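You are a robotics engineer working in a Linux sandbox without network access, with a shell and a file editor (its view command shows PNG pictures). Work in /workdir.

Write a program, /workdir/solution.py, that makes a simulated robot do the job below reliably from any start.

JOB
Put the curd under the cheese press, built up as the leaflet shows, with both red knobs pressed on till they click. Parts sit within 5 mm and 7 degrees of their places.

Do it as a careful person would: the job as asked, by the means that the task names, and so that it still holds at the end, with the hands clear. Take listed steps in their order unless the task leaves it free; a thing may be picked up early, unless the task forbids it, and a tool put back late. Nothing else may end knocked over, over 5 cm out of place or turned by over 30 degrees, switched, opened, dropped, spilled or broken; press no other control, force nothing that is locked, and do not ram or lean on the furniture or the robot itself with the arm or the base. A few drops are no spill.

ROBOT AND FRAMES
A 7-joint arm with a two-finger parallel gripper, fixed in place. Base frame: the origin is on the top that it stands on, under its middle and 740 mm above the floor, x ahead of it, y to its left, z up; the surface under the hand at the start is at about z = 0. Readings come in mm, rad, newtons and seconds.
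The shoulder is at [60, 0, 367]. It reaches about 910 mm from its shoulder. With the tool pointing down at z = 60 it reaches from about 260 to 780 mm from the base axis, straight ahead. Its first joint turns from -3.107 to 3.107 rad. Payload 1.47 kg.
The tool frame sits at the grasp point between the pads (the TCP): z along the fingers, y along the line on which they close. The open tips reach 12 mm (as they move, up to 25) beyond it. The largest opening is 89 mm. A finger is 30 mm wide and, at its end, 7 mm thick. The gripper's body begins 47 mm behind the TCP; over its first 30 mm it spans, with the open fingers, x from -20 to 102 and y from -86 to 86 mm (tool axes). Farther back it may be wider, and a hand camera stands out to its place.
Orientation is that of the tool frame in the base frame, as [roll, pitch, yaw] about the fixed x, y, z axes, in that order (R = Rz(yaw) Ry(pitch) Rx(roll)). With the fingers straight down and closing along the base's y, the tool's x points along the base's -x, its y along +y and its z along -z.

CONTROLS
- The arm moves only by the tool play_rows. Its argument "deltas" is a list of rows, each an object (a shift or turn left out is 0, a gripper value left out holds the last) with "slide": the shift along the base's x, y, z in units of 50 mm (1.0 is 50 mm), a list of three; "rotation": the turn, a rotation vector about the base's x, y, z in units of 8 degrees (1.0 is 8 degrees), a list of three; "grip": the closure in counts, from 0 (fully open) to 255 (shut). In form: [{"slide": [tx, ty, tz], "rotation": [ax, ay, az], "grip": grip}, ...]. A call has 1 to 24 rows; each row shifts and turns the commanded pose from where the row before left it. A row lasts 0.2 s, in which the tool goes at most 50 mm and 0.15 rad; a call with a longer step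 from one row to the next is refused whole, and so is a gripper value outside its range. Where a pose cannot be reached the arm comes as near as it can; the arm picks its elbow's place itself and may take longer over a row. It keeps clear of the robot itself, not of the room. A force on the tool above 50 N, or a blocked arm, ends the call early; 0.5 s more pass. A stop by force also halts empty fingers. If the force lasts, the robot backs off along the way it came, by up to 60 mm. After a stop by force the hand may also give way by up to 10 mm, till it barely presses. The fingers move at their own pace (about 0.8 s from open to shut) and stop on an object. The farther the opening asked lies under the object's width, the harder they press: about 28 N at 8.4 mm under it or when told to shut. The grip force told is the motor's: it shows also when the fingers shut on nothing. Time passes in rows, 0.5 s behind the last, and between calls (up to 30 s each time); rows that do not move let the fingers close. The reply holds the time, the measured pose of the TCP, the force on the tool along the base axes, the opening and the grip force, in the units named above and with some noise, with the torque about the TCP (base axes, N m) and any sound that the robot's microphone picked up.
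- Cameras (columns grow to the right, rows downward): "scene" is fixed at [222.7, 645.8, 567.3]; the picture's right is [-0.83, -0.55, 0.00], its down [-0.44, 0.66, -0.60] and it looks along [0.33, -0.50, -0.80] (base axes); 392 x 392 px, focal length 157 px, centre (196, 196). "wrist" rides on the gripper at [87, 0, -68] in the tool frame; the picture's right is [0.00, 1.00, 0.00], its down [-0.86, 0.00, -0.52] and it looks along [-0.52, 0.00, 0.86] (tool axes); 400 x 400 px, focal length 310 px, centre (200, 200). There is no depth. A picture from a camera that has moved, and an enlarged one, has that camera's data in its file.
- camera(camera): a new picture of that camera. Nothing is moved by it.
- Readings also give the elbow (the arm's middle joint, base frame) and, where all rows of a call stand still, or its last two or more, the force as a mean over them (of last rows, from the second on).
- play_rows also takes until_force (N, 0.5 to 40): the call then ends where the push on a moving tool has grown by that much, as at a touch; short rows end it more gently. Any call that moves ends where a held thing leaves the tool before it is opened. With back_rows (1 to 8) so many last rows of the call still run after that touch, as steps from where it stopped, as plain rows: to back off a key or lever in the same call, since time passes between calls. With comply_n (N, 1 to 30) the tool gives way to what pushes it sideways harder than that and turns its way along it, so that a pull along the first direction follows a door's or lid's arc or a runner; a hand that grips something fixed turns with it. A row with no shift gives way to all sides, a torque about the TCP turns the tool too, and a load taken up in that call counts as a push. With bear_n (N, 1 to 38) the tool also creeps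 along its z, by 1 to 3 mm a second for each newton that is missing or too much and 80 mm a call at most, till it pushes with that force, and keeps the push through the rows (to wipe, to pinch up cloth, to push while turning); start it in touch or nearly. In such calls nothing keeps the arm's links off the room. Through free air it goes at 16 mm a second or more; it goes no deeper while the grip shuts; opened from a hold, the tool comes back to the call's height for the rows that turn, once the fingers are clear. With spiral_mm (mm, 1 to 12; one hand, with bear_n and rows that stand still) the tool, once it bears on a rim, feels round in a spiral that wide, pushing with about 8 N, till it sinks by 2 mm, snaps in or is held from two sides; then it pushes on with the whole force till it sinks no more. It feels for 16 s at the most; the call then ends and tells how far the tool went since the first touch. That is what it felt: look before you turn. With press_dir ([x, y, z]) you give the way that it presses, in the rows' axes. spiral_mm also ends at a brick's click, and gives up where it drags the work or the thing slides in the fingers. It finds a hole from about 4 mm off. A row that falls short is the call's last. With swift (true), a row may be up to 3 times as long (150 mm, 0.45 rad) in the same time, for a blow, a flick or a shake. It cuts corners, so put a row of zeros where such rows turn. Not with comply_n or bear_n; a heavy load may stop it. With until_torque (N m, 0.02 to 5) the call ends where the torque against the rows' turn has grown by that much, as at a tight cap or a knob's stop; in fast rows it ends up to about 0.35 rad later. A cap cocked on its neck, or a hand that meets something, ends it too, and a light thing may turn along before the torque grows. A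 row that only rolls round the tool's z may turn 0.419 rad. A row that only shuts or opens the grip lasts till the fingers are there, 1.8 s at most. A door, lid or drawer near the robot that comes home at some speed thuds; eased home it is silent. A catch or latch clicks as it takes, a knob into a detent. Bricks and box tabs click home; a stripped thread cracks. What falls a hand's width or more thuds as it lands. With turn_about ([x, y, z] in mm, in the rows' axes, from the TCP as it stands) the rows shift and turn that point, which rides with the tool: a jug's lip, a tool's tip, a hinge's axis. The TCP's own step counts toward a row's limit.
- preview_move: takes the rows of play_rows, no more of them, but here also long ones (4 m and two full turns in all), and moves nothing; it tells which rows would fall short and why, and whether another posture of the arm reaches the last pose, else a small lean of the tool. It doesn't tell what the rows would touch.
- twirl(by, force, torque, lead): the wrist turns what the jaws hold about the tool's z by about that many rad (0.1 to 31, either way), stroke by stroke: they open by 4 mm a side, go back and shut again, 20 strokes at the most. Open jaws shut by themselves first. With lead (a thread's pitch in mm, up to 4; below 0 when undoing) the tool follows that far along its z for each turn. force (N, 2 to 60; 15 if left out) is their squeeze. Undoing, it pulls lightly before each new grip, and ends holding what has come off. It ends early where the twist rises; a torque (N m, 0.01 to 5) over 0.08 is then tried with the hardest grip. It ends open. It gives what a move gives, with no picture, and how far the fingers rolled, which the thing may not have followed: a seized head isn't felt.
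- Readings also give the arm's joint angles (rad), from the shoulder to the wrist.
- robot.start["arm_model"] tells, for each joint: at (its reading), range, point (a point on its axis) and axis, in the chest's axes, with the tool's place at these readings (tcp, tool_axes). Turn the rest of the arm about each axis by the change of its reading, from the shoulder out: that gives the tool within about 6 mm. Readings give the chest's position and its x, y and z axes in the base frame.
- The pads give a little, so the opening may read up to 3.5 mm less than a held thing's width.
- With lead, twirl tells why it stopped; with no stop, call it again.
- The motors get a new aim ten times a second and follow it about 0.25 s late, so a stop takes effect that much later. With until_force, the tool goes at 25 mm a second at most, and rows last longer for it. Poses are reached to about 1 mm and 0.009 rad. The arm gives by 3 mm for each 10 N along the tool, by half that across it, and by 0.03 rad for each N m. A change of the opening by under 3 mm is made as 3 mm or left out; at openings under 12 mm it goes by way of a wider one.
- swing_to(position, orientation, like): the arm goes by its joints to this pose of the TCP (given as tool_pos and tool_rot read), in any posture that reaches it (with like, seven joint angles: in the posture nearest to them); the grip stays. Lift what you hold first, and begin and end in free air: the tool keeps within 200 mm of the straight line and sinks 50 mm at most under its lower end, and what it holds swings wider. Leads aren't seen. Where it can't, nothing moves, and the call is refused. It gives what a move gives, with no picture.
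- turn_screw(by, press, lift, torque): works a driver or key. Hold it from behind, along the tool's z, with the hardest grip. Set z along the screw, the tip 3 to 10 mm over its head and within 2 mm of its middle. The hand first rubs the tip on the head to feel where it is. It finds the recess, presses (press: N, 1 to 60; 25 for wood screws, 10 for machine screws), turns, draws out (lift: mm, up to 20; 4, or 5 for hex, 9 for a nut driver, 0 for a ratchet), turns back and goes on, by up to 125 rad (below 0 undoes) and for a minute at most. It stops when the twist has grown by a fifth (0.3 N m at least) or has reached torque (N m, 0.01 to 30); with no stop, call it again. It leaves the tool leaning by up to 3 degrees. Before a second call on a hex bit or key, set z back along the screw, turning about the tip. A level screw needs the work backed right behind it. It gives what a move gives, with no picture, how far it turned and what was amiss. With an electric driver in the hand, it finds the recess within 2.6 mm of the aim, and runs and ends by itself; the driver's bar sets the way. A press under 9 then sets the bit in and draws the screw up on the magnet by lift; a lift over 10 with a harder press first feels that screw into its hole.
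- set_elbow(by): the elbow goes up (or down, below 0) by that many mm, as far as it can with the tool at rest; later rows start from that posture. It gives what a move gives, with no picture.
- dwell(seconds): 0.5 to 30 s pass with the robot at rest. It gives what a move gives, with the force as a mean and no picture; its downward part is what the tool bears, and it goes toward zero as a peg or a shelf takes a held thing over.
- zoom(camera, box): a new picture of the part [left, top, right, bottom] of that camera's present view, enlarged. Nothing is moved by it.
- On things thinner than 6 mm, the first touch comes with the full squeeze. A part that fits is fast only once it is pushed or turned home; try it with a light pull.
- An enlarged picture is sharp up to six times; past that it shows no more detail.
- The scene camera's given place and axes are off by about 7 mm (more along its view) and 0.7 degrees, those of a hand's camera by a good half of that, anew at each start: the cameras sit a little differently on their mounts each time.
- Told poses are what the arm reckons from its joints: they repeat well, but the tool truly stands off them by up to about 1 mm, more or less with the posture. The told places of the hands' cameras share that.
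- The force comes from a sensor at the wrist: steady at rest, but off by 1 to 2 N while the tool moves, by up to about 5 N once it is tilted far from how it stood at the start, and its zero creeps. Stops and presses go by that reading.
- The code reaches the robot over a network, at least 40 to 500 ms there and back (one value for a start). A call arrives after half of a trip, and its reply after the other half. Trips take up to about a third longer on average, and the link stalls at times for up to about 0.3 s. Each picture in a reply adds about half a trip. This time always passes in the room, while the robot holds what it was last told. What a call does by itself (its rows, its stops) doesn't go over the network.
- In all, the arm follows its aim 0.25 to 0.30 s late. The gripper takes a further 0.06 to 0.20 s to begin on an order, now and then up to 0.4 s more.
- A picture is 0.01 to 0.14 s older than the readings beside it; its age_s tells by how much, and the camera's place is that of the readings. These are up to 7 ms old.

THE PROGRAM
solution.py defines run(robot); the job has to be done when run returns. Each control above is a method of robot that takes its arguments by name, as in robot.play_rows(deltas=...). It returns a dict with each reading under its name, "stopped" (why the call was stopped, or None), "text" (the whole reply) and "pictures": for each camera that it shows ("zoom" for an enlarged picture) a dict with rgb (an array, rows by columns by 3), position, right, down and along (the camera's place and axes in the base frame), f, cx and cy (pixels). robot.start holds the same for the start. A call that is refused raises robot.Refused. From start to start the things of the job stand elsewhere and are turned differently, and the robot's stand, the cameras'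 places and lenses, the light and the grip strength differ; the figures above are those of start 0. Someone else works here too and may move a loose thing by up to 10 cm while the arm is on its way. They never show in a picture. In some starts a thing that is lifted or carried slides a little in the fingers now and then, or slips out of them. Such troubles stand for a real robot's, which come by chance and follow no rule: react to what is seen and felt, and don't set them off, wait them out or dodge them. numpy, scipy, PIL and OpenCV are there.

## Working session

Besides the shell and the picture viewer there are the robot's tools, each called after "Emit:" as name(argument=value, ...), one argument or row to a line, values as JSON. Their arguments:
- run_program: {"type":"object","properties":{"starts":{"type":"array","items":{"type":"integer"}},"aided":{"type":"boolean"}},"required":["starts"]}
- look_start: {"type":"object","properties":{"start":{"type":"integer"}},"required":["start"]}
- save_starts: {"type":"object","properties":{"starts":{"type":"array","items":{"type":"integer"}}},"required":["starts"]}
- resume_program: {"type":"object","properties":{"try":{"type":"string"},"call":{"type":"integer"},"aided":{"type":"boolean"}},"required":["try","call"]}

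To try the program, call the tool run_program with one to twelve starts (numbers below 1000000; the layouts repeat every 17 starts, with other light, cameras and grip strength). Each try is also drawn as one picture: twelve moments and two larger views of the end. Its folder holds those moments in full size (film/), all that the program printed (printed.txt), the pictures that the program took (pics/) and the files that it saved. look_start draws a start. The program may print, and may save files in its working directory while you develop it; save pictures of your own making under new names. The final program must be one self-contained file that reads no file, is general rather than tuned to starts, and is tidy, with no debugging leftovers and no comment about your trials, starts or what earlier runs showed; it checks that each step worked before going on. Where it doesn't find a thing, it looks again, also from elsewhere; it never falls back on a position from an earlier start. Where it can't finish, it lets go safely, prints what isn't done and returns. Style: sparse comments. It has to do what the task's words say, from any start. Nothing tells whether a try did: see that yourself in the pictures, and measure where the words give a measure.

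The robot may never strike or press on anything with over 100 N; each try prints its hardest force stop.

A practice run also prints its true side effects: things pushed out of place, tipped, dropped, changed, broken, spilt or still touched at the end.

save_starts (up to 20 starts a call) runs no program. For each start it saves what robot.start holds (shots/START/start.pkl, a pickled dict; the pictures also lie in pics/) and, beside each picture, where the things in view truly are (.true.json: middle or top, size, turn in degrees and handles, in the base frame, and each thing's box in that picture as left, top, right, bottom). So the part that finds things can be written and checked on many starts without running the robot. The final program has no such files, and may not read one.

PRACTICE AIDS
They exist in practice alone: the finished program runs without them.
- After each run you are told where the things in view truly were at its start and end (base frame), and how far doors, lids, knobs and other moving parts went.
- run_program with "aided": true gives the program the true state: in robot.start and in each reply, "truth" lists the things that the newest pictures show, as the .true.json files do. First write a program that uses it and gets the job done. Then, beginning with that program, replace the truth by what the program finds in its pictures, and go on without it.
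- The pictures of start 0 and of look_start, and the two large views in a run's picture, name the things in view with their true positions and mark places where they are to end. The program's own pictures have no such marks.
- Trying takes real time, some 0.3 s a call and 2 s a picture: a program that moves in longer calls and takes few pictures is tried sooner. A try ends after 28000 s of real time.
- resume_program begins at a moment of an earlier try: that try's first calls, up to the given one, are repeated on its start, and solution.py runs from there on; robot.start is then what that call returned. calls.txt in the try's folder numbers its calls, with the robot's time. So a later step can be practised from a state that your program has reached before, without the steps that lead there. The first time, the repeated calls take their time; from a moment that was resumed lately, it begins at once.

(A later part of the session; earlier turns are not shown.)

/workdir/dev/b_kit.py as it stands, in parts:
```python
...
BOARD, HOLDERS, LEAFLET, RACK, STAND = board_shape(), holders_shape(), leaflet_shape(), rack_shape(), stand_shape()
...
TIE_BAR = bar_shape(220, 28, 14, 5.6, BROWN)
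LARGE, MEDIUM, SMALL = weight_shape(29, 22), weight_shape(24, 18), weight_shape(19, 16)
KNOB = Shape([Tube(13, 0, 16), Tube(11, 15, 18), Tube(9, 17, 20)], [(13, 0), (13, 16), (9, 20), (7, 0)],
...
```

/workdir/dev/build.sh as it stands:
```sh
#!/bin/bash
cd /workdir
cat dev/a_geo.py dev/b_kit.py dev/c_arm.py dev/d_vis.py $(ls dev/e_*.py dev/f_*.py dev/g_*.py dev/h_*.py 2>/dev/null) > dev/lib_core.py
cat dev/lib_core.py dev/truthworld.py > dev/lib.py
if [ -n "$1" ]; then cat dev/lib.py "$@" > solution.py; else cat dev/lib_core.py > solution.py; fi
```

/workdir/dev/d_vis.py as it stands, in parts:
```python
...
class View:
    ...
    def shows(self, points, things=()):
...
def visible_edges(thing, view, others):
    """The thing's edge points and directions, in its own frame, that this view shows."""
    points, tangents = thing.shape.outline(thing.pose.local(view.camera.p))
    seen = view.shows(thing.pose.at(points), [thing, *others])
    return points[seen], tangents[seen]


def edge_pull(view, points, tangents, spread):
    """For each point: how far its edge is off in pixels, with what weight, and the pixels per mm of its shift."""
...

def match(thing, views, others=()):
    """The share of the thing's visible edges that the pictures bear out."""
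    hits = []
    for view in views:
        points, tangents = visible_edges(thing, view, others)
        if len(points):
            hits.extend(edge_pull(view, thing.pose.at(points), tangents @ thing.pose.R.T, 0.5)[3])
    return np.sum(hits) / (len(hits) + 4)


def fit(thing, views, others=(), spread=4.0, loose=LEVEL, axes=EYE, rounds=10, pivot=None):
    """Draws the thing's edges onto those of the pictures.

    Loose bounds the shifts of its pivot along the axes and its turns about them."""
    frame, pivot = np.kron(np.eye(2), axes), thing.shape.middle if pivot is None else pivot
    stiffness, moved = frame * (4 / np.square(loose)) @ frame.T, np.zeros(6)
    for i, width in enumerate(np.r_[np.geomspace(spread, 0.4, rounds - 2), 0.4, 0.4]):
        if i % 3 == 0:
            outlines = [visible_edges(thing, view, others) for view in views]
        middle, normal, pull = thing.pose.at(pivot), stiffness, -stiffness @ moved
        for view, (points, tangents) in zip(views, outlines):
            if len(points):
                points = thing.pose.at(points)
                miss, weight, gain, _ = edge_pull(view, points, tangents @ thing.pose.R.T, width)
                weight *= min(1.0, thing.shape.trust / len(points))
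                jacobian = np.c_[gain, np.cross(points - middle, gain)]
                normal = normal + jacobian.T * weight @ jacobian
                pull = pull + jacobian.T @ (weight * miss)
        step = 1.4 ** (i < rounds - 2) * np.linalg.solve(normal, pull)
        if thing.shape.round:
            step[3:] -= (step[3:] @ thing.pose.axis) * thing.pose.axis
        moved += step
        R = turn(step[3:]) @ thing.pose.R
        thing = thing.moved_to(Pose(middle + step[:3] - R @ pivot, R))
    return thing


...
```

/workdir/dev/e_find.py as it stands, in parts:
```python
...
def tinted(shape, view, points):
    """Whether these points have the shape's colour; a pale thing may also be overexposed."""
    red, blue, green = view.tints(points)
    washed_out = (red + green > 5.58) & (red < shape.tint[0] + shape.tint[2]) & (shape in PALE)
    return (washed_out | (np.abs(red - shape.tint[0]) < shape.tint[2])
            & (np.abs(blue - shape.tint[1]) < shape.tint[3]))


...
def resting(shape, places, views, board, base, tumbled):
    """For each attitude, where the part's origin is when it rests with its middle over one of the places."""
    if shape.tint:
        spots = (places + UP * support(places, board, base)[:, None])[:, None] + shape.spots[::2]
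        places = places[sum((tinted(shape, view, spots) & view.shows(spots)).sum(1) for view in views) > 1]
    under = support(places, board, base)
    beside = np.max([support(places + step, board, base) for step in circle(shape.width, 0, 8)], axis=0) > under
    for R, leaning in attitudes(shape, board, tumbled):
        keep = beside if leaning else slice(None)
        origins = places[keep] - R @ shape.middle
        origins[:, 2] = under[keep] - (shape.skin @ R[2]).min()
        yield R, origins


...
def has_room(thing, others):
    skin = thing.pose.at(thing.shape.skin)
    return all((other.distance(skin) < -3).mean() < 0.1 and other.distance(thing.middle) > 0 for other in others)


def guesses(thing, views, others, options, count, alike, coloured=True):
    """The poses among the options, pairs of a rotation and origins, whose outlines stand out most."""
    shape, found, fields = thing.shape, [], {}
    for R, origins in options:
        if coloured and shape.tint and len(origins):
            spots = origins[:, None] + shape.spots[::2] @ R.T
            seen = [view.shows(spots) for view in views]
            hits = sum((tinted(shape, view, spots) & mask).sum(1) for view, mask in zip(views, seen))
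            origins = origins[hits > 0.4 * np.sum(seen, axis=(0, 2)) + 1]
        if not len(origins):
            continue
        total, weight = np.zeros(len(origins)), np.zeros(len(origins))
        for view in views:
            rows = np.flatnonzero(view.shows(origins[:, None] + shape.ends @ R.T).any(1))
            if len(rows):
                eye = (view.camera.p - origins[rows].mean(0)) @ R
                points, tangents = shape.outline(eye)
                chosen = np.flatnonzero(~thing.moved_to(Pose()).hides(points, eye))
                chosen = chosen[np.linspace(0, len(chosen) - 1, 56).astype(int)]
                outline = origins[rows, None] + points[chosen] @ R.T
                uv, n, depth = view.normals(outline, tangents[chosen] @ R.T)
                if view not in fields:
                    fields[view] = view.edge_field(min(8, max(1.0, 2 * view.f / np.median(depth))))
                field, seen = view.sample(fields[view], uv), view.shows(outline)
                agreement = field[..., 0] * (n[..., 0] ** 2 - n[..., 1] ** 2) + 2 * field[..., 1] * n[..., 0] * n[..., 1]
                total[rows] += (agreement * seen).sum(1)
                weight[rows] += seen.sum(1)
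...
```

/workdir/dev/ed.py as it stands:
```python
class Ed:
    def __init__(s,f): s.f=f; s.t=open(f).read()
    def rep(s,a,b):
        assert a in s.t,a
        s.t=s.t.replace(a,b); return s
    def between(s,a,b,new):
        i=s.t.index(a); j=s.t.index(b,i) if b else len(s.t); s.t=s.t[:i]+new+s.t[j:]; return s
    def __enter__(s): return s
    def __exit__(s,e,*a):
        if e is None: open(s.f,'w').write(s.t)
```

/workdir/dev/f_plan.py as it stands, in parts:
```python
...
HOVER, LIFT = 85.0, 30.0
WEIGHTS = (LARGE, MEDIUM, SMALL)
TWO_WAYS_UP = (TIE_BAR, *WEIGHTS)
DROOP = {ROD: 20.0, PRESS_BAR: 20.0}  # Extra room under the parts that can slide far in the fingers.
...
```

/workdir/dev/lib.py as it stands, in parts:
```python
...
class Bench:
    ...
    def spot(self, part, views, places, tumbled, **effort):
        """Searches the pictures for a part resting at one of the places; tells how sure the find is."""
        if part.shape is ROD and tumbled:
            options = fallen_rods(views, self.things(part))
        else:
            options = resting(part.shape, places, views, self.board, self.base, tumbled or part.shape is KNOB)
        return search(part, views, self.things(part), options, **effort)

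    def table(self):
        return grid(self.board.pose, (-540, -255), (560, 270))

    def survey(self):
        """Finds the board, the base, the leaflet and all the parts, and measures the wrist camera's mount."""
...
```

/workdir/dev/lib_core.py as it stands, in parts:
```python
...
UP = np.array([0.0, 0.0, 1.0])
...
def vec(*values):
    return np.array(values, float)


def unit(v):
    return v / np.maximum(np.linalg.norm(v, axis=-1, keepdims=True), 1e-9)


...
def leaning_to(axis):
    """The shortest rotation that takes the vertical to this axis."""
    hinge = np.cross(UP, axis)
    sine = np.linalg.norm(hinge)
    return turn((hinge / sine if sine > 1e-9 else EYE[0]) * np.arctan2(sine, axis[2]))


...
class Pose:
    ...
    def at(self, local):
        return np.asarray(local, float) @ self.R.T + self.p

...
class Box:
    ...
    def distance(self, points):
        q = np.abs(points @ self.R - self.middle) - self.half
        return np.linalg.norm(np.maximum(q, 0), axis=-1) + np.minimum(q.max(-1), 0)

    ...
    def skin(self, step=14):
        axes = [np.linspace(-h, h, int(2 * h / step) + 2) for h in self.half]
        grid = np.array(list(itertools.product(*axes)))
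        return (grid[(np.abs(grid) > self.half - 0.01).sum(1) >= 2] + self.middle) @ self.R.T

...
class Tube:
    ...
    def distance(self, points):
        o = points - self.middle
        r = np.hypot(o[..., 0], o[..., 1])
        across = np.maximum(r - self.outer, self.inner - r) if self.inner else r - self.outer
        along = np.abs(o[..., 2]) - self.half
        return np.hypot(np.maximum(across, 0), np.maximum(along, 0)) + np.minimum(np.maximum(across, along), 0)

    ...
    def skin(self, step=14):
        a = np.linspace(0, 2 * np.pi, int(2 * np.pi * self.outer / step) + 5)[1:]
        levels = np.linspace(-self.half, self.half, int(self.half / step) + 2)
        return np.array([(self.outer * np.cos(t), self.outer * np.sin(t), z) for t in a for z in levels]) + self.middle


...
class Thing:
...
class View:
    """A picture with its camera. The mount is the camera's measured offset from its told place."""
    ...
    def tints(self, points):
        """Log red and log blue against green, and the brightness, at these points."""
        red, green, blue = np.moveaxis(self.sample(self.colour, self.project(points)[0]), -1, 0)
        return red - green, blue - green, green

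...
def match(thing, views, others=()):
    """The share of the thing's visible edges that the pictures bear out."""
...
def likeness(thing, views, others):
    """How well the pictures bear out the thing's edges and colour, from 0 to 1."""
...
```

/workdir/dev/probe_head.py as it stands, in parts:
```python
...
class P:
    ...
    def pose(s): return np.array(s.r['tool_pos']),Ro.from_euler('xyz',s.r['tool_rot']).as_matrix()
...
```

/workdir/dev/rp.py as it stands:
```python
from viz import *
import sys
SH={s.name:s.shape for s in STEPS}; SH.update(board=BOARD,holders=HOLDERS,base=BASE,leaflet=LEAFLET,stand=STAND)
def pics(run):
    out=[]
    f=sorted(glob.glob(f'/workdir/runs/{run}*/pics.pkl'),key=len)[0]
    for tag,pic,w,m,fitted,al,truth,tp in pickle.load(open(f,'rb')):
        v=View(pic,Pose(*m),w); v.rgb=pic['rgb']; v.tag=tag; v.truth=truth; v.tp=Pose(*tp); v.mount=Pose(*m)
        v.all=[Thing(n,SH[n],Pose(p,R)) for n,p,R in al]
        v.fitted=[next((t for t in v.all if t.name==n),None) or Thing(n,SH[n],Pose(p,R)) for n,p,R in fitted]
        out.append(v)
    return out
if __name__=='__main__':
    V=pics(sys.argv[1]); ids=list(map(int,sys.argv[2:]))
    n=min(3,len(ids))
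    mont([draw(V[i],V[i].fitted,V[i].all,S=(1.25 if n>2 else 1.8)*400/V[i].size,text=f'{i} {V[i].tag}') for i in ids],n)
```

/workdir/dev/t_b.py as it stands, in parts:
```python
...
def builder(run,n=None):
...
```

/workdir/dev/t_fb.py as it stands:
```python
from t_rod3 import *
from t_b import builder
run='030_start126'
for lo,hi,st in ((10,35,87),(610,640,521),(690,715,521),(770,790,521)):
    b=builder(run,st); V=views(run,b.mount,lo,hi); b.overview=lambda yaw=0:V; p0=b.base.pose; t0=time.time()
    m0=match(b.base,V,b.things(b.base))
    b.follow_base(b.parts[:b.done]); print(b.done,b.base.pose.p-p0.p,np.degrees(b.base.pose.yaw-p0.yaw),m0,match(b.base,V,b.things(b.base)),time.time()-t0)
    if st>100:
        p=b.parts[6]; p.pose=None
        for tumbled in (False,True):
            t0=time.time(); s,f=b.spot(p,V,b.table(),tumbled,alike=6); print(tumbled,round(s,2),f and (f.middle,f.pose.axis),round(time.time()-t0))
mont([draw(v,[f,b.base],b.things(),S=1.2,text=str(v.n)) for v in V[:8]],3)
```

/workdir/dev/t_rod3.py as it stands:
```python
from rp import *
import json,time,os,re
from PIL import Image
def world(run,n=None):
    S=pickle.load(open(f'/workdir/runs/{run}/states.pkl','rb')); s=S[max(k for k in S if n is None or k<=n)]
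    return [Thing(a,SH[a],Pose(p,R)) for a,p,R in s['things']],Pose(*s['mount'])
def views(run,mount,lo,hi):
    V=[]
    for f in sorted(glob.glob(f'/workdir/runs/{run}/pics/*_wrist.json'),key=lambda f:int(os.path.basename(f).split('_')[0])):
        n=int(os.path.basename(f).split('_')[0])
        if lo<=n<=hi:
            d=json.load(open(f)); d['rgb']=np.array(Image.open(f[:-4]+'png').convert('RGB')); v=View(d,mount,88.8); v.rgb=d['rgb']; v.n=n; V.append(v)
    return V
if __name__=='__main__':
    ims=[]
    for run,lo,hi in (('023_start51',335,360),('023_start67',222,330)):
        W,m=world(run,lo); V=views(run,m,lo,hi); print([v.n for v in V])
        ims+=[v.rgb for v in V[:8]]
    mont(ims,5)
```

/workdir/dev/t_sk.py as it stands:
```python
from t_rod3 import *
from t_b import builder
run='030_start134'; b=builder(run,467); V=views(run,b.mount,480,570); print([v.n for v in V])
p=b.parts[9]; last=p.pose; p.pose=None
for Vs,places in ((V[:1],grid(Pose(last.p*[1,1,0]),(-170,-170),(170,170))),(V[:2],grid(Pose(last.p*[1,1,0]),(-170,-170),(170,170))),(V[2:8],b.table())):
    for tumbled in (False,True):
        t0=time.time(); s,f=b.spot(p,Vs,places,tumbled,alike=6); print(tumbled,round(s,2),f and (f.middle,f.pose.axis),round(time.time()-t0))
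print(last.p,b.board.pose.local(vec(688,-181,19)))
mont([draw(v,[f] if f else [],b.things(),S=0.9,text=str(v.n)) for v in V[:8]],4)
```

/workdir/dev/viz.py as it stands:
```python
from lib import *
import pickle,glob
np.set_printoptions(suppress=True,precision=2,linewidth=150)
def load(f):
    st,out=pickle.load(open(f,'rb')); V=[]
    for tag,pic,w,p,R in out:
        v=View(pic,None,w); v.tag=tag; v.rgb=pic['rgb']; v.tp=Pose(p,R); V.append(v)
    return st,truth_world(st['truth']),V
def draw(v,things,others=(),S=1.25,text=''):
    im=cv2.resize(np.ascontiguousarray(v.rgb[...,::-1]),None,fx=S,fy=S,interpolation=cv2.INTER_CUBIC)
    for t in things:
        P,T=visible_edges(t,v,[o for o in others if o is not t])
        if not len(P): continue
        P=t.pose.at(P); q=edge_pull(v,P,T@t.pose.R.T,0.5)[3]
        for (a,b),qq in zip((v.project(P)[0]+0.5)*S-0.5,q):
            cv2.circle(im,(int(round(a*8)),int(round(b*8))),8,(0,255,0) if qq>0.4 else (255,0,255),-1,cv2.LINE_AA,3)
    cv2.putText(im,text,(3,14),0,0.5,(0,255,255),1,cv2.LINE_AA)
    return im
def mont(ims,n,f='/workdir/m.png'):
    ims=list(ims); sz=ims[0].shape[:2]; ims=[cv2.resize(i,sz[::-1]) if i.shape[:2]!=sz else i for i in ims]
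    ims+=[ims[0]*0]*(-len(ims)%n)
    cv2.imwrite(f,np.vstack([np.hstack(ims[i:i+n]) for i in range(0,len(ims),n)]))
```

View /workdir/m.png

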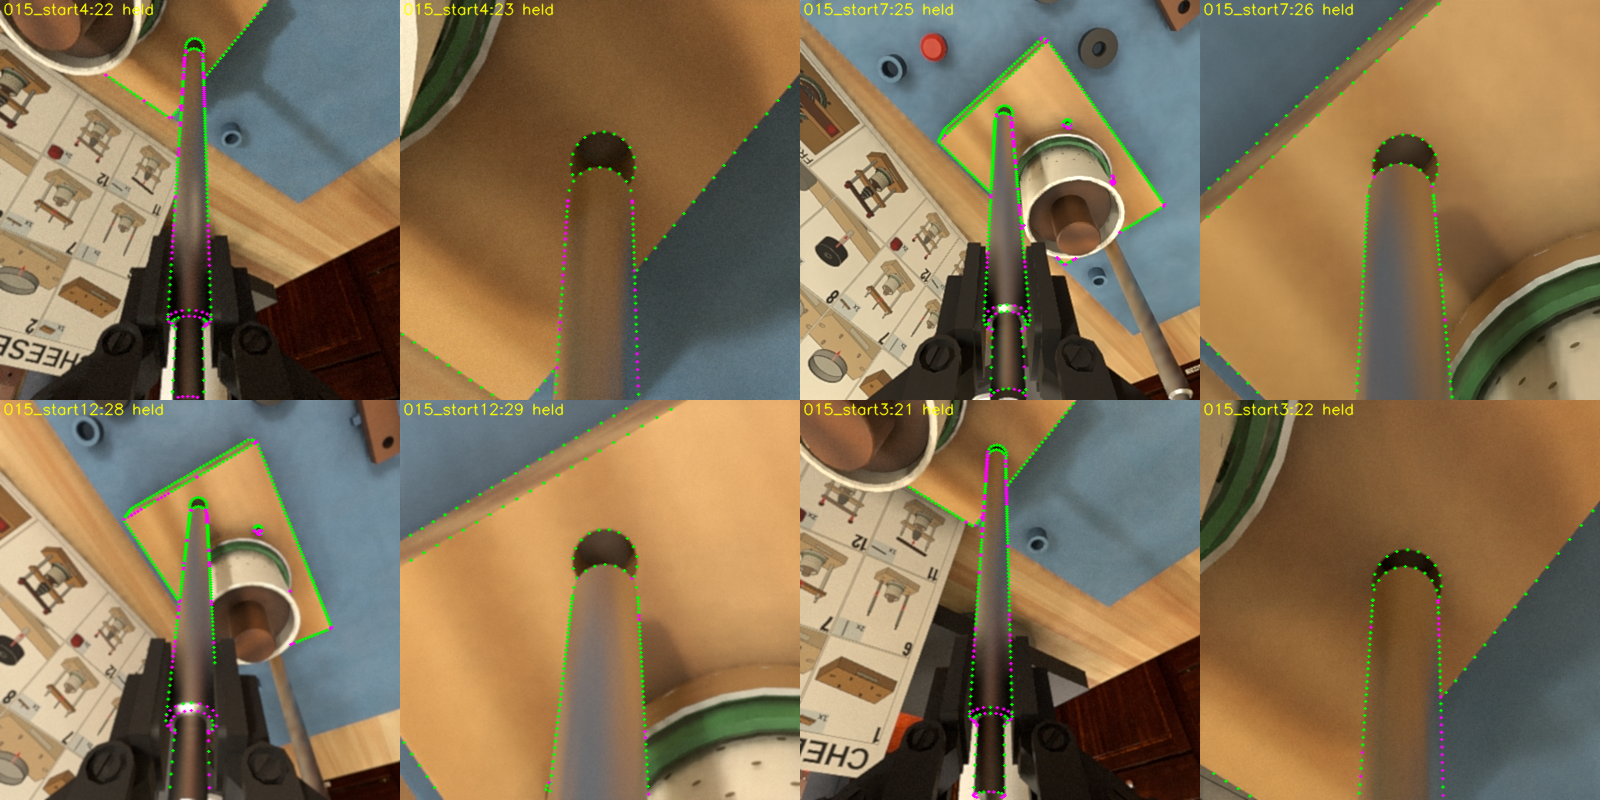

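```bash
sleep 200; cat /tmp/bash_jobs.1000/dd029374d3c3/stdout | tail -12; cat /tmp/bash_jobs.1000/dd029374d3c3/rc; ps aux | grep t_fb | head -3
```

```text
 985.6   confirm False pic69 like 0.12 err[-336.4 -291.2  -35.1] tilt 105.5/0
1037.5   confirm False pic70 like 0.30 err[-1.   1.9 -0.2] tilt 0.0/0
1122.9   confirm False pic71 like 0.28 err[-0.8  2.4 -0.1] tilt 0.0/0
1177.6   confirm False pic72 like 0.05 err[ 218.6 -238.2  -21. ] tilt 110.9/0
1226.4   travel None aside 80 #706
1226.4   confirm False pic73 like 0.05 err[ 244.2 -237.3  -21.1] tilt 110.7/0
1317.5   confirm False pic74 like 0.14 err[-1.9  4.3 -0.8] tilt 0.0/0
1370.2   confirm False pic75 like 0.15 err[-1.9  4.3 -0.8] tilt 0.0/0
1427.2   confirm False pic76 like 0.26 err[20.5  4.4  0. ] tilt 0.0/0
1427.2   TROUBLE #790 it was not found ['seek', 'g', 'g', 'seek']
1444.0   standing 4 0.03->0.03 [  0.   0. 257.] pic78 like 0.01 err[-31.2  50.3  -1.4] tilt 0.0/0
1458.5   standing 4 0.04->0.04 [  0.   0. 257.] pic80 like 0.06 err[-32.3   6.7  -1.5] tilt 0.0/6
agent     4628  0.0  0.0   4320  2652 ?        S    03:13   0:00 grep t_fbcat: /tmp/bash_jobs.1000/dd029374d3c3/rc: No such file or directory
```

```bash
kill -- -$(cat /tmp/bash_jobs.1000/dd029374d3c3/pid); cd /workdir/dev; python - <<'E'
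from ed import Ed
with Ed('e_find.py') as e:
    e.rep("""    if shape.tint:
        spots = (places + UP""","""    places = places[::1 + int(shape.reach / 40) * (shape.reach > 100)]
    if shape.tint:
        spots = (places + UP""")
    e.rep("places[::1 + int(shape.reach / 40) * (shape.reach > 100)]","places[::3 if shape.reach > 100 else 1]")
with Ed('t_fb.py') as e:
    e.rep("(False,True)","(False,True)[:1+(lo==770)]")
E
./build.sh dev/z_dev.py; timeout 550 python -u t_fb.py
```

```text
0 [0. 0. 0.] 0.0 0.7364347798219754 0.7364347798219754 15.66512393951416
6 [ 25.55 -25.52   0.46] 15.027377278426199 0.06669377992561178 0.6646269362896563 12.645193815231323
False 0.77 (array([ 314.2 , -262.58,   51.37]), array([ 0., -0.,  1.])) 58
6 [ 25.76 -24.73   0.52] 14.943401403348632 0.07737275365597568 0.6545126812043354 15.535513877868652
False 0.78 (array([ 314.43, -261.75,   51.53]), array([-0., -0.,  1.])) 57
6 [ 25.27 -25.9    0.29] 14.948296467751325 0.0665361108901038 0.6832434985212241 13.921592712402344
False 0.79 (array([ 313.97, -263.  ,   51.42]), array([-0.,  0.,  1.])) 54
True 0.79 (array([ 313.97, -263.  ,   51.42]), array([-0.,  0.,  1.])) 163
```

View /workdir/m.png

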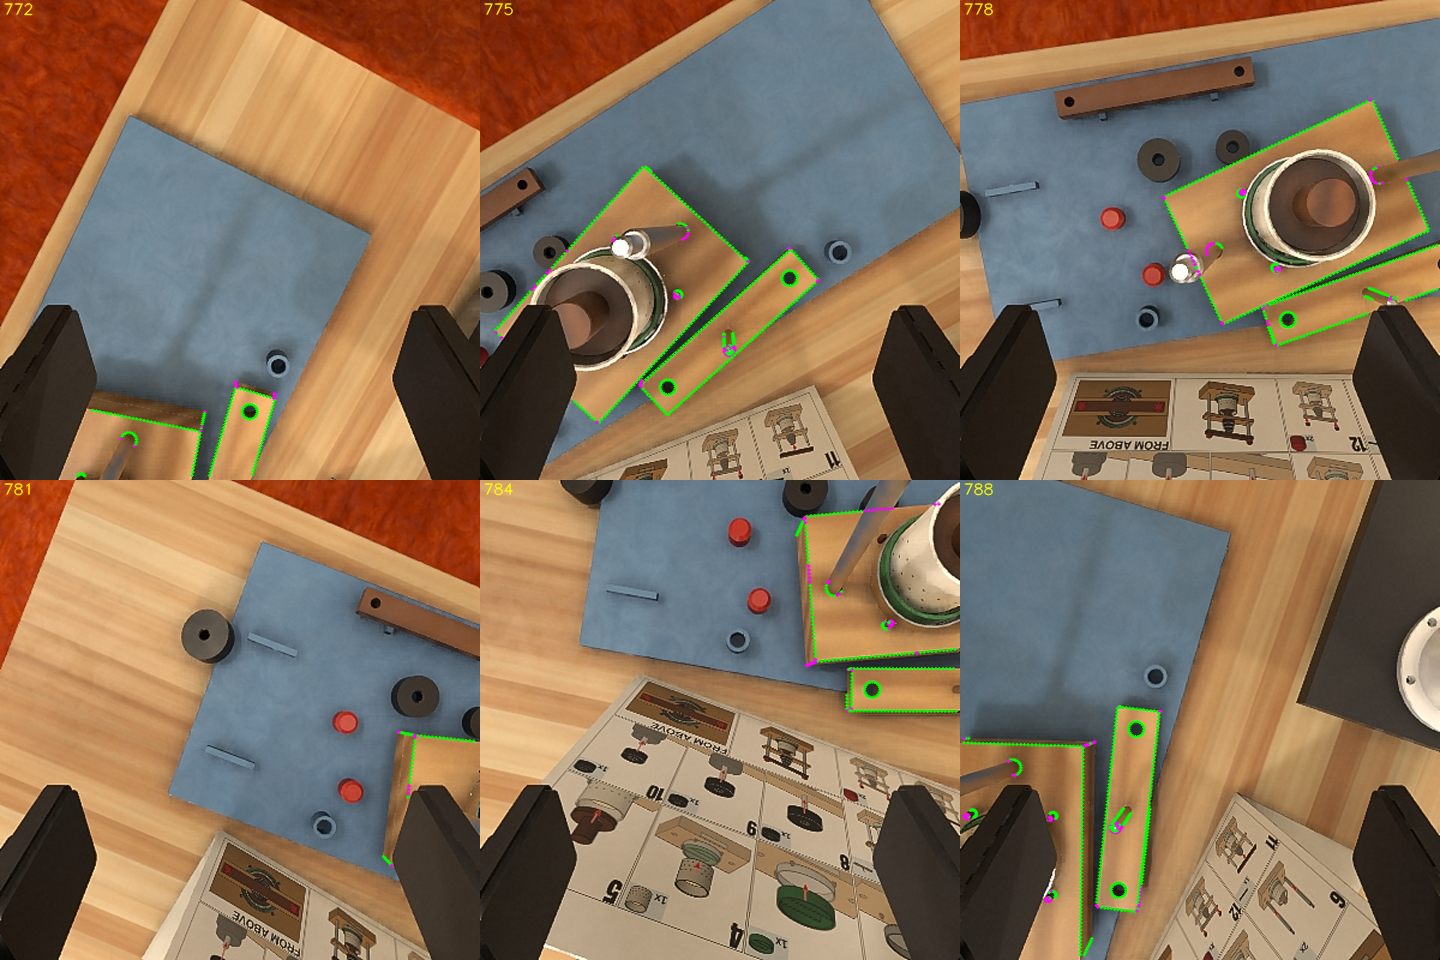

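```bash
cd /workdir/dev; sed -n '/PICK small/,$p' ../runs/030_start134/log.txt | cut -c1-170 | head -40; timeout 500 python -u t_sk.py
```

```text
 691.8 PICK small weight #450
 706.5   confirm True pic61 like 0.79 err[ 0.8  0.7 -0.3] tilt 41.0/41
 711.3   steer 0 [ 0.2 -0.1  0.9] rot [-0.   0.2  0. ]
 717.4   picked #464 direct=True cost 15 pitch -30 tight True width 36.9 force [ 0.3  0.8 -1.9]
 720.2    # 467 play_rows stopped in row 6: the held thing left the tool {'heard': 'thud'} F [0.3, 0.5, -0.6] w 5.9
 721.8   travel stopped in row 6: the held thi aside 37 #467
 721.8   TROUBLE #467 stopped in row 6: the held thing left the tool; the commanded pose is now the measured one ['insert', 'carry', 'go', 'check']
 721.8   SEEK small weight
 754.6   confirm False pic62 like 0.07 err[-258.  -163.4   59.4] tilt 90.3/90
 821.6   confirm True pic63 like 0.13 err[-38.9  20.4  -0.5] tilt 96.9/90
 821.6   found small weight [ 649.1 -160.6   18.5]
 842.6   standing 4 0.35->0.58 [ -0.3   0.5 257. ] pic65 like 0.70 err[ 0.1 -0.6 -0.1] tilt 0.1/0
 857.6   standing 4 0.37->0.57 [  0.4   0.9 257. ] pic67 like 0.72 err[ 0.4  0.1 -0.1] tilt 0.2/0
 857.6 PICK small weight #562
 857.6   TROUBLE #562 there is no way to take it ['plan', 'plan', 'plan', 'plan']
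 887.7   standing 4 0.33->0.58 [  0.   1. 257.] pic69 like 0.69 err[-0.1 -0.7 -0.1] tilt 0.2/0
 902.6   standing 4 0.31->0.56 [  0.5   1.  257. ] pic71 like 0.71 err[ 0.4  0.2 -0.1] tilt 0.3/0
 902.6   SEEK small weight
 975.0   confirm True pic72 like 0.52 err[-45.2  28.7 -25.9] tilt 111.4/90
 975.0   found small weight [ 642.8 -152.3   -6.9]
 975.0 PICK small weight #636
 975.0   TROUBLE #636 there is no way to take it ['plan', 'plan', 'plan', 'plan']
1005.7   standing 4 0.35->0.58 [ -0.1   0.8 257. ] pic74 like 0.72 err[-0.2 -0.8 -0.1] tilt 0.2/0
1021.8   standing 4 0.31->0.58 [  0.6   1.1 257. ] pic76 like 0.74 err[ 0.5  0.3 -0.1] tilt 0.3/0
1021.8   SEEK small weight
1128.3   confirm True pic77 like 0.09 
1128.3   found small weight [246.5 -71.3   4.9]
1128.3 PICK small weight #726
1128.3   TROUBLE #726 there is no way to take it ['plan', 'plan', 'plan', 'plan']
1157.2   standing 4 0.33->0.59 [ -0.    0.9 257. ] pic79 like 0.71 err[-0.1 -0.7 -0.1] tilt 0.2/0
1172.6   standing 4 0.33->0.58 [  0.5   1.  257. ] pic81 like 0.75 err[ 0.4  0.2 -0.1] tilt 0.3/0
1172.6   SEEK small weight
1238.6   confirm True pic82 like 0.11 err[-38.6  22.8  -0.1] tilt 97.5/90
1238.6   found small weight [ 649.4 -158.2   18.9]
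1238.6 PICK small weight #794
1238.6   TROUBLE #794 there is no way to take it ['plan', 'plan', 'plan', 'plan']
1268.4   standing 4 0.33->0.56 [ -0.4   0.6 257. ] pic84 like 0.69 err[ 0.  -0.5 -0.1] tilt 0.2/0
1283.1   standing 4 0.30->0.58 [  0.6   1.1 257. ] pic86 like 0.74 err[ 0.5  0.2 -0.1] tilt 0.3/0
1283.1   SEEK small weight
1347.2   confirm False pic87 like 0.02 
[521, 526, 548, 551, 554, 558, 562, 568]
False 0.0 None 0
True 0.51 (array([ 479.48, -165.54,   19.  ]), array([0.13, 0.99, 0.08])) 1
False 0.25 (array([ 472.62, -161.84,    7.97]), array([ 0., -0.,  1.])) 0
True 0.54 (array([ 451.62, -161.81,   18.9 ]), array([0.14, 0.98, 0.1 ])) 3
False 0.12 (array([ 504.29, -163.9 ,    7.45]), array([ 0., -0.,  1.])) 1
True 0.27 (array([ 647.47, -156.61,   18.81]), array([ 1.  , -0.04, -0.06])) 11
[ 601.18 -232.23  314.25] [337.98 154.02  19.  ]
```

```bash
cd /workdir/dev; cat > t_dark2.py <<'E'
from rp import *
import os
o=[]
for f in sorted(glob.glob('/workdir/runs/0[23]*/pics.pkl')):
    r=f.split('/')[3]; L=[]
    for tag,pic,w,m,fitted,al,truth,tp in pickle.load(open(f,'rb')):
        if tag=='confirm' and fitted and 'weight' in fitted[0][0]:
            v=View(pic,Pose(*m),w); n,p,R=fitted[0]; t=Thing(n,SH[n],Pose(p,R))
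            if match(t,[v])>0.55:
                s=t.pose.at(t.shape.spots); g=np.exp(v.tints(s)[2])-20; L.append(np.median(g))
    if L: o.append((round(max(L)),r))
print(len(o),sorted(o)[::-1][:10],np.median([a for a,b in o]))
E
python t_dark2.py; cat > t_z.py <<'E'
from t_rod3 import *
from t_b import builder
run='030_start134'; b=builder(run,467); P=pics(run); ims=[]
Z=[]
for f in sorted(glob.glob(f'/workdir/runs/{run}/pics/*_zoom*.json'),key=lambda f:int(os.path.basename(f).split('_')[0])):
    d=json.load(open(f)); d['rgb']=np.array(Image.open(f[:-4]+'png').convert('RGB')); v=View(d,b.mount,88.8); v.rgb=d['rgb']; Z.append(v)
for i in (62,63,72,77):
    k=[j for j,v in enumerate(Z) if v.rgb.shape==P[i].rgb.shape and (v.rgb==P[i].rgb).all()][0]
    t=P[i].fitted[0]; O=[x for x in P[i].all if x is not t]
    for v in Z[k-1:k+1]: ims.append(draw(v,[t],O,S=400/v.size,text=f'{i} {match(t,[v],O):.2f} {likeness(t,Z[k-1:k+1],O):.2f}'))
mont(ims,4)
E
python t_z.py
```

```text
33 [(123, '020_start34'), (95, '030_start126'), (89, '025_start75'), (86, '027_start92'), (82, '027_start90'), (75, '023_start61'), (74, '020_start39'), (68, '030_start121'), (67, '027_start79'), (65, '030_start125')] 49.0
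```

View /workdir/m.png

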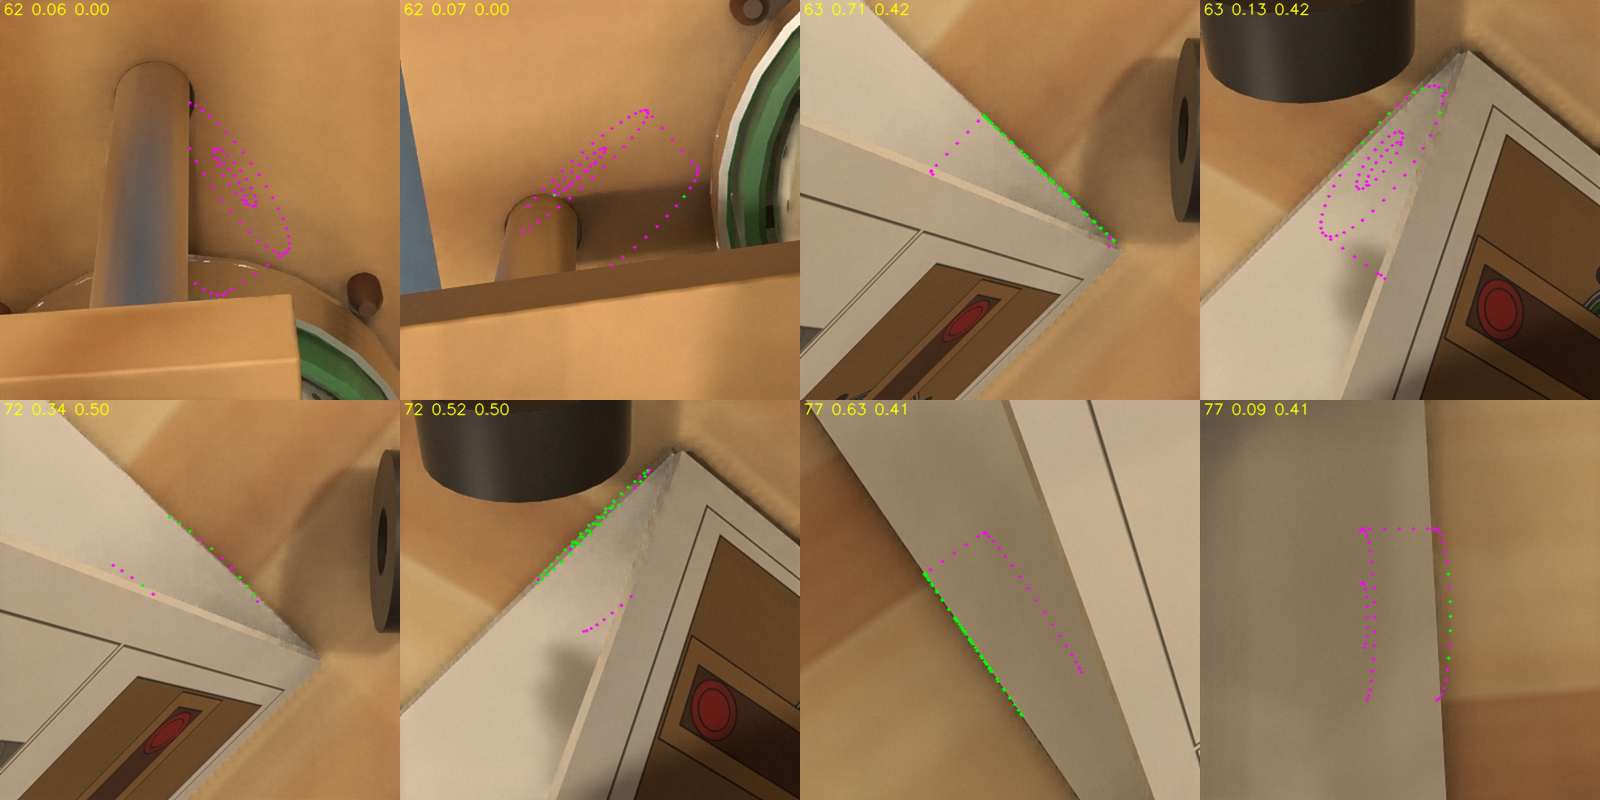

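```bash
cd /workdir/dev; cat t_sv.py; python - <<'E'
from ed import Ed
with Ed('d_vis.py') as e:
    e.between("def match(thing, views","def fit(thing",'''def edge_hits(thing, views, others):
    """How well the pictures bear out each visible edge point, and its direction in the thing's frame."""
    hits, directions = [], []
    for view in views:
        points, tangents = visible_edges(thing, view, others)
        if len(points):
            hits.extend(edge_pull(view, thing.pose.at(points), tangents @ thing.pose.R.T, 0.5)[3])
            directions.extend(tangents)
    return vec(*hits), np.reshape(directions, (-1, 3))


def distinct(points, eye, cell):
    """The indices of the points that are left when those that the eye sees in one place count once."""
    towards = leaning_to(unit(points.mean(0) - eye))
    local = (points - eye) @ towards
    return np.unique(np.round(local[:, :2] / local[:, 2:] * local[:, 2].mean() / cell), axis=0, return_index=True)[1]


'''.split("def distinct")[0][:0]+'''def distinct(points, eye):
    """The indices of the points that are left when those that the eye sees in one place count once."""
    local = (points - eye) @ leaning_to(unit(points.mean(0) - eye))
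    cells = np.round(local[:, :2] / local[:, 2:] * local[:, 2].mean() / 2.5)
    return np.sort(np.unique(cells @ (1, 1e4), return_index=True)[1])


def match(thing, views, others=()):
    """The share of the thing's visible edges that the pictures bear out."""
    hits = []
    for view in views:
        points, tangents = visible_edges(thing, view, others)
        if len(points):
            rows = distinct(points, thing.pose.local(view.camera.p)) if thing.shape in WEIGHTS else slice(None)
            hits.extend(edge_pull(view, thing.pose.at(points[rows]), tangents[rows] @ thing.pose.R.T, 0.5)[3])
    return np.sum(hits) / (len(hits) + 4)


''')
with Ed('f_plan.py') as e:
    e.rep("WEIGHTS = (LARGE, MEDIUM, SMALL)\n","")
with Ed('b_kit.py') as e:
    e.rep("LARGE, MEDIUM, SMALL = weight_shape","WEIGHTS = LARGE, MEDIUM, SMALL = weight_shape")
with Ed('e_find.py') as e:
    e.rep("""    return (washed_out | (np.abs(red - shape.tint[0]) < shape.tint[2])
            & (np.abs(blue - shape.tint[1]) < shape.tint[3]))
""","""    alike = (np.abs(red - shape.tint[0]) < shape.tint[2]) & (np.abs(blue - shape.tint[1]) < shape.tint[3])
    return alike & (green < 5.1) if shape in WEIGHTS else alike | washed_out
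""")
    e.rep('''a pale thing may also be overexposed."""''','''a weight is also dark, and a pale thing may be overexposed."""''')
    e.rep("""    return all((other.distance(skin) < -3).mean() < 0.1 and other.distance(thing.middle) > 0 for other in others)
""","""    return skin[:, 2].min() > -6 and all((other.distance(skin) < -3).mean() < 0.1 and other.distance(thing.middle) > 0
                                         for other in others)
""")
    e.rep("""    shape, found, fields = thing.shape, [], {}
""","""    shape, found, fields = thing.shape, [], {}
    screens = [other for other in others if other.shape is LEAFLET]
""")
    e.rep("view.shows(origins[:, None] + shape.ends @ R.T).any(1))","view.shows(origins[:, None] + shape.ends @ R.T, screens).any(1))")
    e.rep("""                chosen = chosen[np.linspace""","""                chosen = chosen[distinct(points[chosen], eye)] if shape in WEIGHTS else chosen
                chosen = chosen[np.linspace""")
E
./build.sh dev/z_dev.py; timeout 500 python -u t_sk.py; python t_z.py
```

```text
from t_rod3 import *
def survey(run):
    F=sorted(glob.glob(f'/workdir/runs/{run}/pics/*_wrist.json'),key=lambda f:int(os.path.basename(f).split('_')[0]))
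    def ld(f):
        d=json.load(open(f)); d['rgb']=np.array(Image.open(f[:-4]+'png').convert('RGB')); return d
    b=Bench.__new__(Bench); b.mount=Pose(); b.held=None
    b.board,b.holders,b.base,b.leaflet=(Thing(*a) for a in (('board', BOARD), ('holders', HOLDERS), ('base', BASE), ('leaflet', LEAFLET)))
    b.fixtures=[Thing('stand', STAND, Pose()), b.board, b.holders, b.base, b.leaflet]; b.parts=[Thing(s.name,s.shape) for s in STEPS]
    b.board.pose=find_board([View(ld(f)) for f in glob.glob(f'/workdir/runs/{run}/pics/000_*.json')])
    V=[]
    for f in F[1:7]: d=ld(f); v=View(d,Pose(),88.8); v.rgb=d['rgb']; V.append(v)
    ok=b.locate_base(V),b.locate_leaflet(V)
    return b,V,ok
if __name__=='__main__':
    b,V,ok=survey(sys.argv[1]); print(ok); H=[]
    for part in b.parts:
        if part.name in HOMES:
            f=fit(part.moved_to(b.board.pose@HOMES[part.name]),V,b.things(),3); H.append(f); print(part.name,likeness(f,V,b.things()),match(f,V,b.things()))
            if part.shape.tint:
                sp=f.pose.at(part.shape.spots)
                for v in V:
                    s=v.shows(sp)
                    if s.any(): print('    ',*[np.percentile(x,[10,90]) for x in v.tints(sp[s])],v.rgb[tuple(v.project(sp[s])[0].astype(int).T[::-1])].mean(0))
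    mont([draw(v,H,b.things(),S=1) for v in V],3)
[521, 526, 548, 551, 554, 558, 562, 568]
False 0.0 None 0
True 0.54 (array([ 687.9 , -180.81,   18.96]), array([ 0.64, -0.77,  0.04])) 0
False 0.08 (array([ 689.32, -176.2 ,    7.98]), array([ 0., -0.,  1.])) 0
True 0.55 (array([ 688.38, -180.98,   18.73]), array([ 0.64, -0.77,  0.04])) 1
False 0.03 (array([ 391.72, -234.34,   18.88]), array([ 0.03, -0.62,  0.79])) 1
True 0.43 (array([ 245.86, -113.13,   19.04]), array([-1.  ,  0.08, -0.02])) 4
[ 601.18 -232.23  314.25] [337.98 154.02  19.  ]
```

View /workdir/m.png

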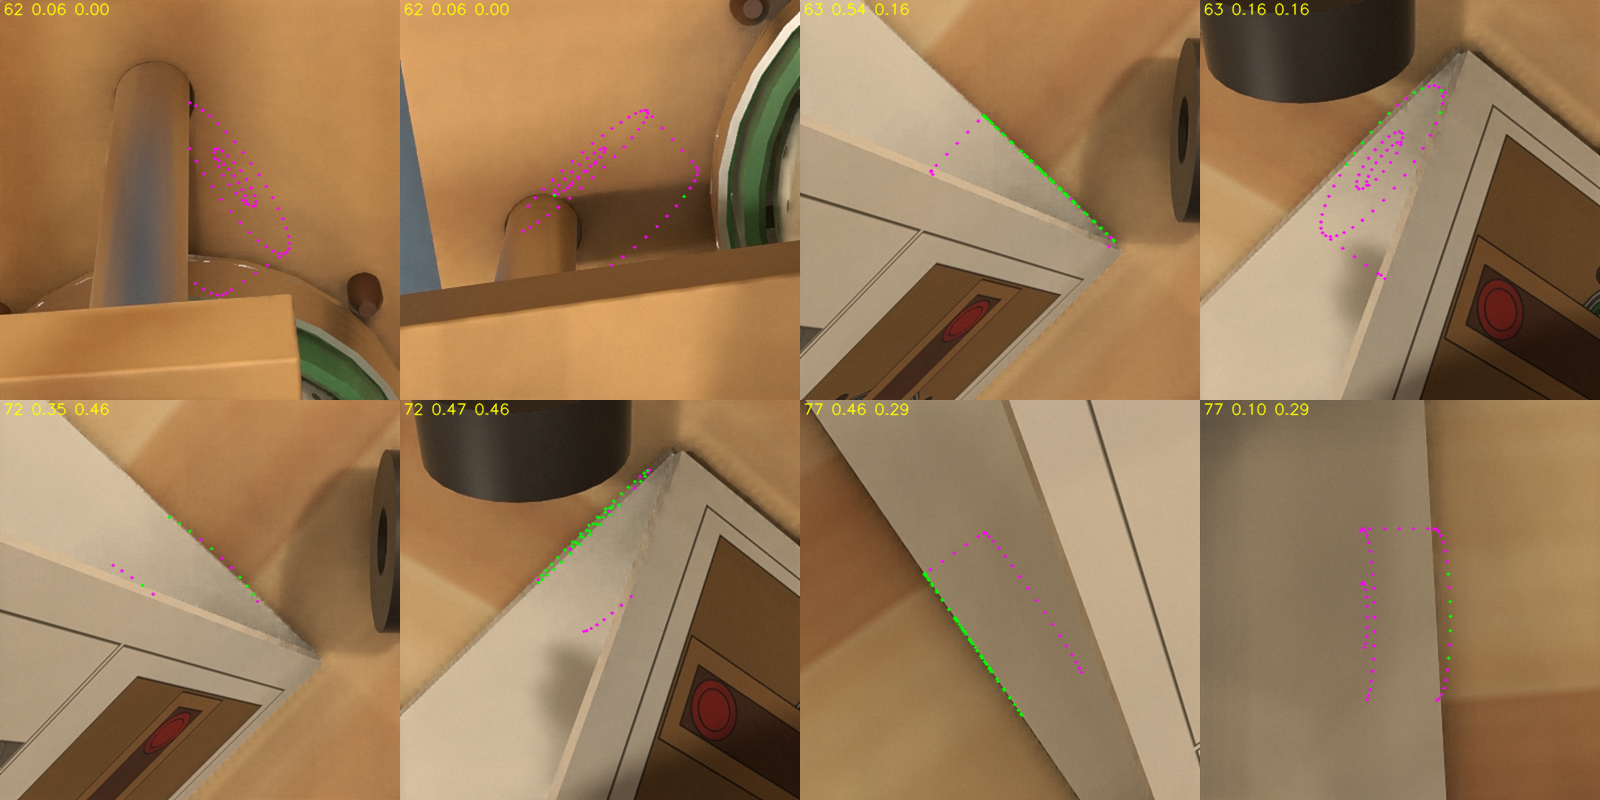

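```bash
cd /workdir/dev; cat > t_w2.py <<'E'
from rp import *
import lib
from collections import defaultdict
o=defaultdict(list); D=lib.distinct
for f in sorted(glob.glob('/workdir/runs/0[23]*/pics.pkl')):
    r=f.split('/')[3]
    if r=='030_start134': continue
    for tag,pic,w,m,fitted,al,truth,tp in pickle.load(open(f,'rb')):
        if fitted and 'weight' in fitted[0][0]:
            v=View(pic,Pose(*m),w); n,p,R=fitted[0]; t=Thing(n,SH[n],Pose(p,R)); O=[Thing(a,SH[a],Pose(b,c)) for a,b,c in al if a!=n]
            lib.distinct=D; a=match(t,[v],O),likeness(t,[v],O); lib.distinct=lambda *a:slice(None); o[tag].append((*a,match(t,[v],O)))
for k,a in o.items(): print(k,len(a),np.percentile(a,[0,2,10,50],axis=0).T)
E
python t_w2.py; cat > t_sv2.py <<'E'
from t_sv import *
from t_b import builder
for d in sorted(glob.glob('/workdir/runs/030_*'))+sorted(glob.glob('/workdir/runs/027_*')):
    run=d.split('/')[-1]
    try: B=builder(run,min(pickle.load(open(d+'/states.pkl','rb'))))
    except Exception as e: continue
    b,V,ok=survey(run); out=[]
    for k,p in enumerate(b.parts):
        if p.shape not in WEIGHTS: p.pose=B.parts[k].pose
    for k in (7,8,9):
        s,f=b.spot(b.parts[k],V,b.table(),False); b.parts[k].pose=f and f.pose; out.append((round(float(s),2),f and round(float(np.linalg.norm(f.middle-B.parts[k].middle)),1)))
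    print(run,out,flush=True)
E
timeout 500 python t_sv2.py
```

```text
confirm 117 [[0.02 0.26 0.75 0.81]
 [0.   0.23 0.75 0.81]
 [0.01 0.26 0.75 0.8 ]]
held 181 [[0.63 0.66 0.68 0.74]
 [0.36 0.57 0.67 0.74]
 [0.65 0.66 0.69 0.74]]
placed 88 [[0.61 0.66 0.7  0.75]
 [0.61 0.66 0.7  0.75]
 [0.61 0.67 0.7  0.75]]
030_start121 [(0.64, 1.2), (0.57, 0.9), (0.54, 0.8)]
030_start122 [(0.67, 0.6), (0.79, 0.3), (0.69, 0.4)]
030_start125 [(0.7, 1.6), (0.68, 1.5), (0.69, 1.6)]
030_start126 [(0.73, 1.1), (0.71, 0.8), (0.66, 0.7)]
030_start127 [(0.72, 0.7), (0.63, 0.6), (0.69, 0.4)]
030_start131 [(0.72, 1.3), (0.68, 1.3), (0.63, 1.2)]
030_start132 [(0.75, 1.1), (0.73, 0.5), (0.6, 0.9)]
030_start133 [(0.7, 2.6), (0.72, 2.7), (0.66, 2.5)]
030_start134 [(0.77, 1.3), (0.69, 0.7), (0.36, 2.5)]
030_start135 [(0.65, 1.0), (0.68, 1.0), (0.67, 1.1)]
030_start151 [(0.74, 1.6), (0.67, 1.3), (0.51, 1.0)]
030_start152 [(0.78, 1.2), (0.72, 1.1), (0.73, 1.1)]
027_start69 [(0.71, 1.4), (0.69, 1.3), (0.54, 1.4)]
027_start71 [(0.71, 0.7), (0.73, 0.6), (0.71, 0.6)]
027_start77 [(0.7, 1.4), (0.66, 1.3), (0.64, 1.4)]
027_start79 [(0.77, 1.5), (0.78, 1.6), (0.68, 1.5)]
027_start80 [(0.69, 0.8), (0.73, 0.9), (0.68, 0.4)]
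027_start82 [(0.66, 1.1), (0.64, 1.1), (0.61, 1.0)]
027_start83 [(0.76, 1.0), (0.68, 0.8), (0.57, 1.3)]
027_start84 [(0.75, 1.2), (0.7, 1.2), (0.67, 1.1)]
027_start86 [(0.73, 0.1), (0.73, 0.2), (0.58, 0.2)]
027_start90 [(0.76, 1.2), (0.72, 1.2), (0.67, 1.3)]
027_start92 [(0.62, 0.6), (0.69, 0.5), (0.64, 0.5)]
027_start94 [(0.7, 0.6), (0.69, 0.8), (0.68, 0.7)]
```

```bash
cd /workdir/dev; cat t_fake.py | head -80
```

```text
import os; os.environ['OMP_NUM_THREADS']='1'; os.environ['OPENBLAS_NUM_THREADS']='1'
from rp import *
import lib,time
np.set_printoptions(suppress=True,precision=2,linewidth=170)
SV=pickle.load(open('surveys.pkl','rb'))
class FArm(Arm):
    def __init__(s): s.pose=s.aim=Pose((500,0,400),hand_turn(0)); s.opening=s.width=88; s.clicks=0; s.force=np.zeros(3)
    def follow(s,poses,**k): s.pose=s.aim=poses[-1]
    def grip(s,o): s.opening=o; s.width=o or s.b.grasp.hold.width
    def tangled(s): return False
    def travel(s,r): return s.follow(r)
class FB(Builder):
    class robot: Refused=ZeroDivisionError
    def __init__(b,s):
        b.mount=Pose(*s['mount']); b.held=None; b.shunned=[]; b.arm=FArm(); b.arm.b=b; b.droop=0; b.grasp=None; b.dropped=None
        b.board,b.holders,b.base,b.leaflet=(Thing(*a) for a in (('board', BOARD), ('holders', HOLDERS), ('base', BASE), ('leaflet', LEAFLET)))
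        b.fixtures=[Thing('stand', STAND, Pose()), b.board, b.holders, b.base, b.leaflet]; b.parts=[Thing(s.name,s.shape) for s in STEPS]
        D={t.name:t for t in b.fixtures+b.parts}
        for a,p,R in s['things']: D[a].pose=Pose(p,R)
        b.done=0; b.moved=set(); b.last={}; b.notes=[]; b.rng=None; b.pushed=set()
    def survey(b): pass
    def right_rods(b): pass
    def plan(b,n,*a):
        b.last[b.parts[n]]=b.parts[n].pose
        return super().plan(n,*a)
    def confirm(b,p,*a):
        if b.rng and p not in b.pushed and p.name not in HOMES:
            b.pushed.add(p)
            for _ in range(200*(b.rng.random()<0.6)):
                a=b.rng.uniform(0,6.3); q=(p.middle+spin(a)@vec(b.rng.uniform(40,100),0,0))*[1,1,0]
                z=support(q+circle(p.shape.width,0),b.board,b.base)
                if z.min()!=z.max() or z.max()>20: continue
                g=Pose(q+UP*z[0],spin(p.pose.yaw))
                if all(t.distance(g.at(p.shape.skin)).min()>12 for t in b.things(p,b.board)) and b.board.pose.local(q)[1]>-225 and 200<radius(q)<780: p.pose=g; break
        return True
    def seek(b,p): p.pose=b.last[p]
    def measure_held(b,*a): return True
    def set_aside(b,goal):
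        p=b.held; b.carry(goal.raised(LIFT)); b.arm.follow([goal@b.in_hand.inverse()]); b.let_go()
        t=goal.tilt; m=goal.at(p.shape.middle)*[1,1,0]
        if goal is b.grasp.start: return
        b.notes.append(f's{b.parts.index(p)}')
        if t<1: p.pose=Pose(m+[0,0,14],spin(goal.yaw))
        elif t>2.5: p.pose=Pose(m+[0,0,14+p.shape.height],hand_turn(0))
        else: R=leaning_to(unit(goal.axis*[1,1,0])); p.pose=Pose(m+[0,0,14+p.shape.width]-R@p.shape.middle,R)
    def insert(b,n):
        b.carry(b.grasp.goal.raised(STEPS[n].guided+25)); b.arm.follow([b.grasp.goal@b.in_hand.inverse()])
    def check_place(b,n): return 0
    def press(b,n,c):
        super().press(n,c); b.arm.clicks+=1
DATA=[]
_fr=lib.find_route
def fr(start,end,spheres,things,load=None,pace=1.0):
    import traceback
    if traceback.extract_stack()[-3].name!='face': DATA.append((CURB.tag,CURB.done,(start.p,start.R),(end.p,end.R),spheres,[(t.name,t.pose.p,t.pose.R) for t in things],load,pace))
    return _fr(start,end,spheres,things,load,pace)
lib.find_route=fr
def tinit(s,*a):
    import traceback
    Exception.__init__(s,*a)
    if traceback.extract_stack()[-4].name!='face': CURB.notes.append(f'{CURB.done}:{a[0][:14]}')
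Trouble.__init__=tinit
if __name__=='__main__':
    seed=int(sys.argv[1])
    for l in map(int,sys.argv[2:]):
        name,s=SV[l][-1-seed%len(SV[l])]; CURB=b=FB(s); b.tag=(l,seed); t0=time.time()
        if seed: b.rng=np.random.default_rng(seed*100+l)
        try: b.build(); r='ok'
        except Trouble as e: p=b.parts[min(b.done,12)]; r=f'FAIL {b.board.pose.local(b.last[p].p)} r{radius(b.last[p].p):.0f}'
        print(l,seed,r,*b.notes,f'{time.time()-t0:.0f}s',flush=True)
    pickle.dump(DATA,open(f'/tmp/routes_{seed}_{sys.argv[2]}.pkl','wb'))
```

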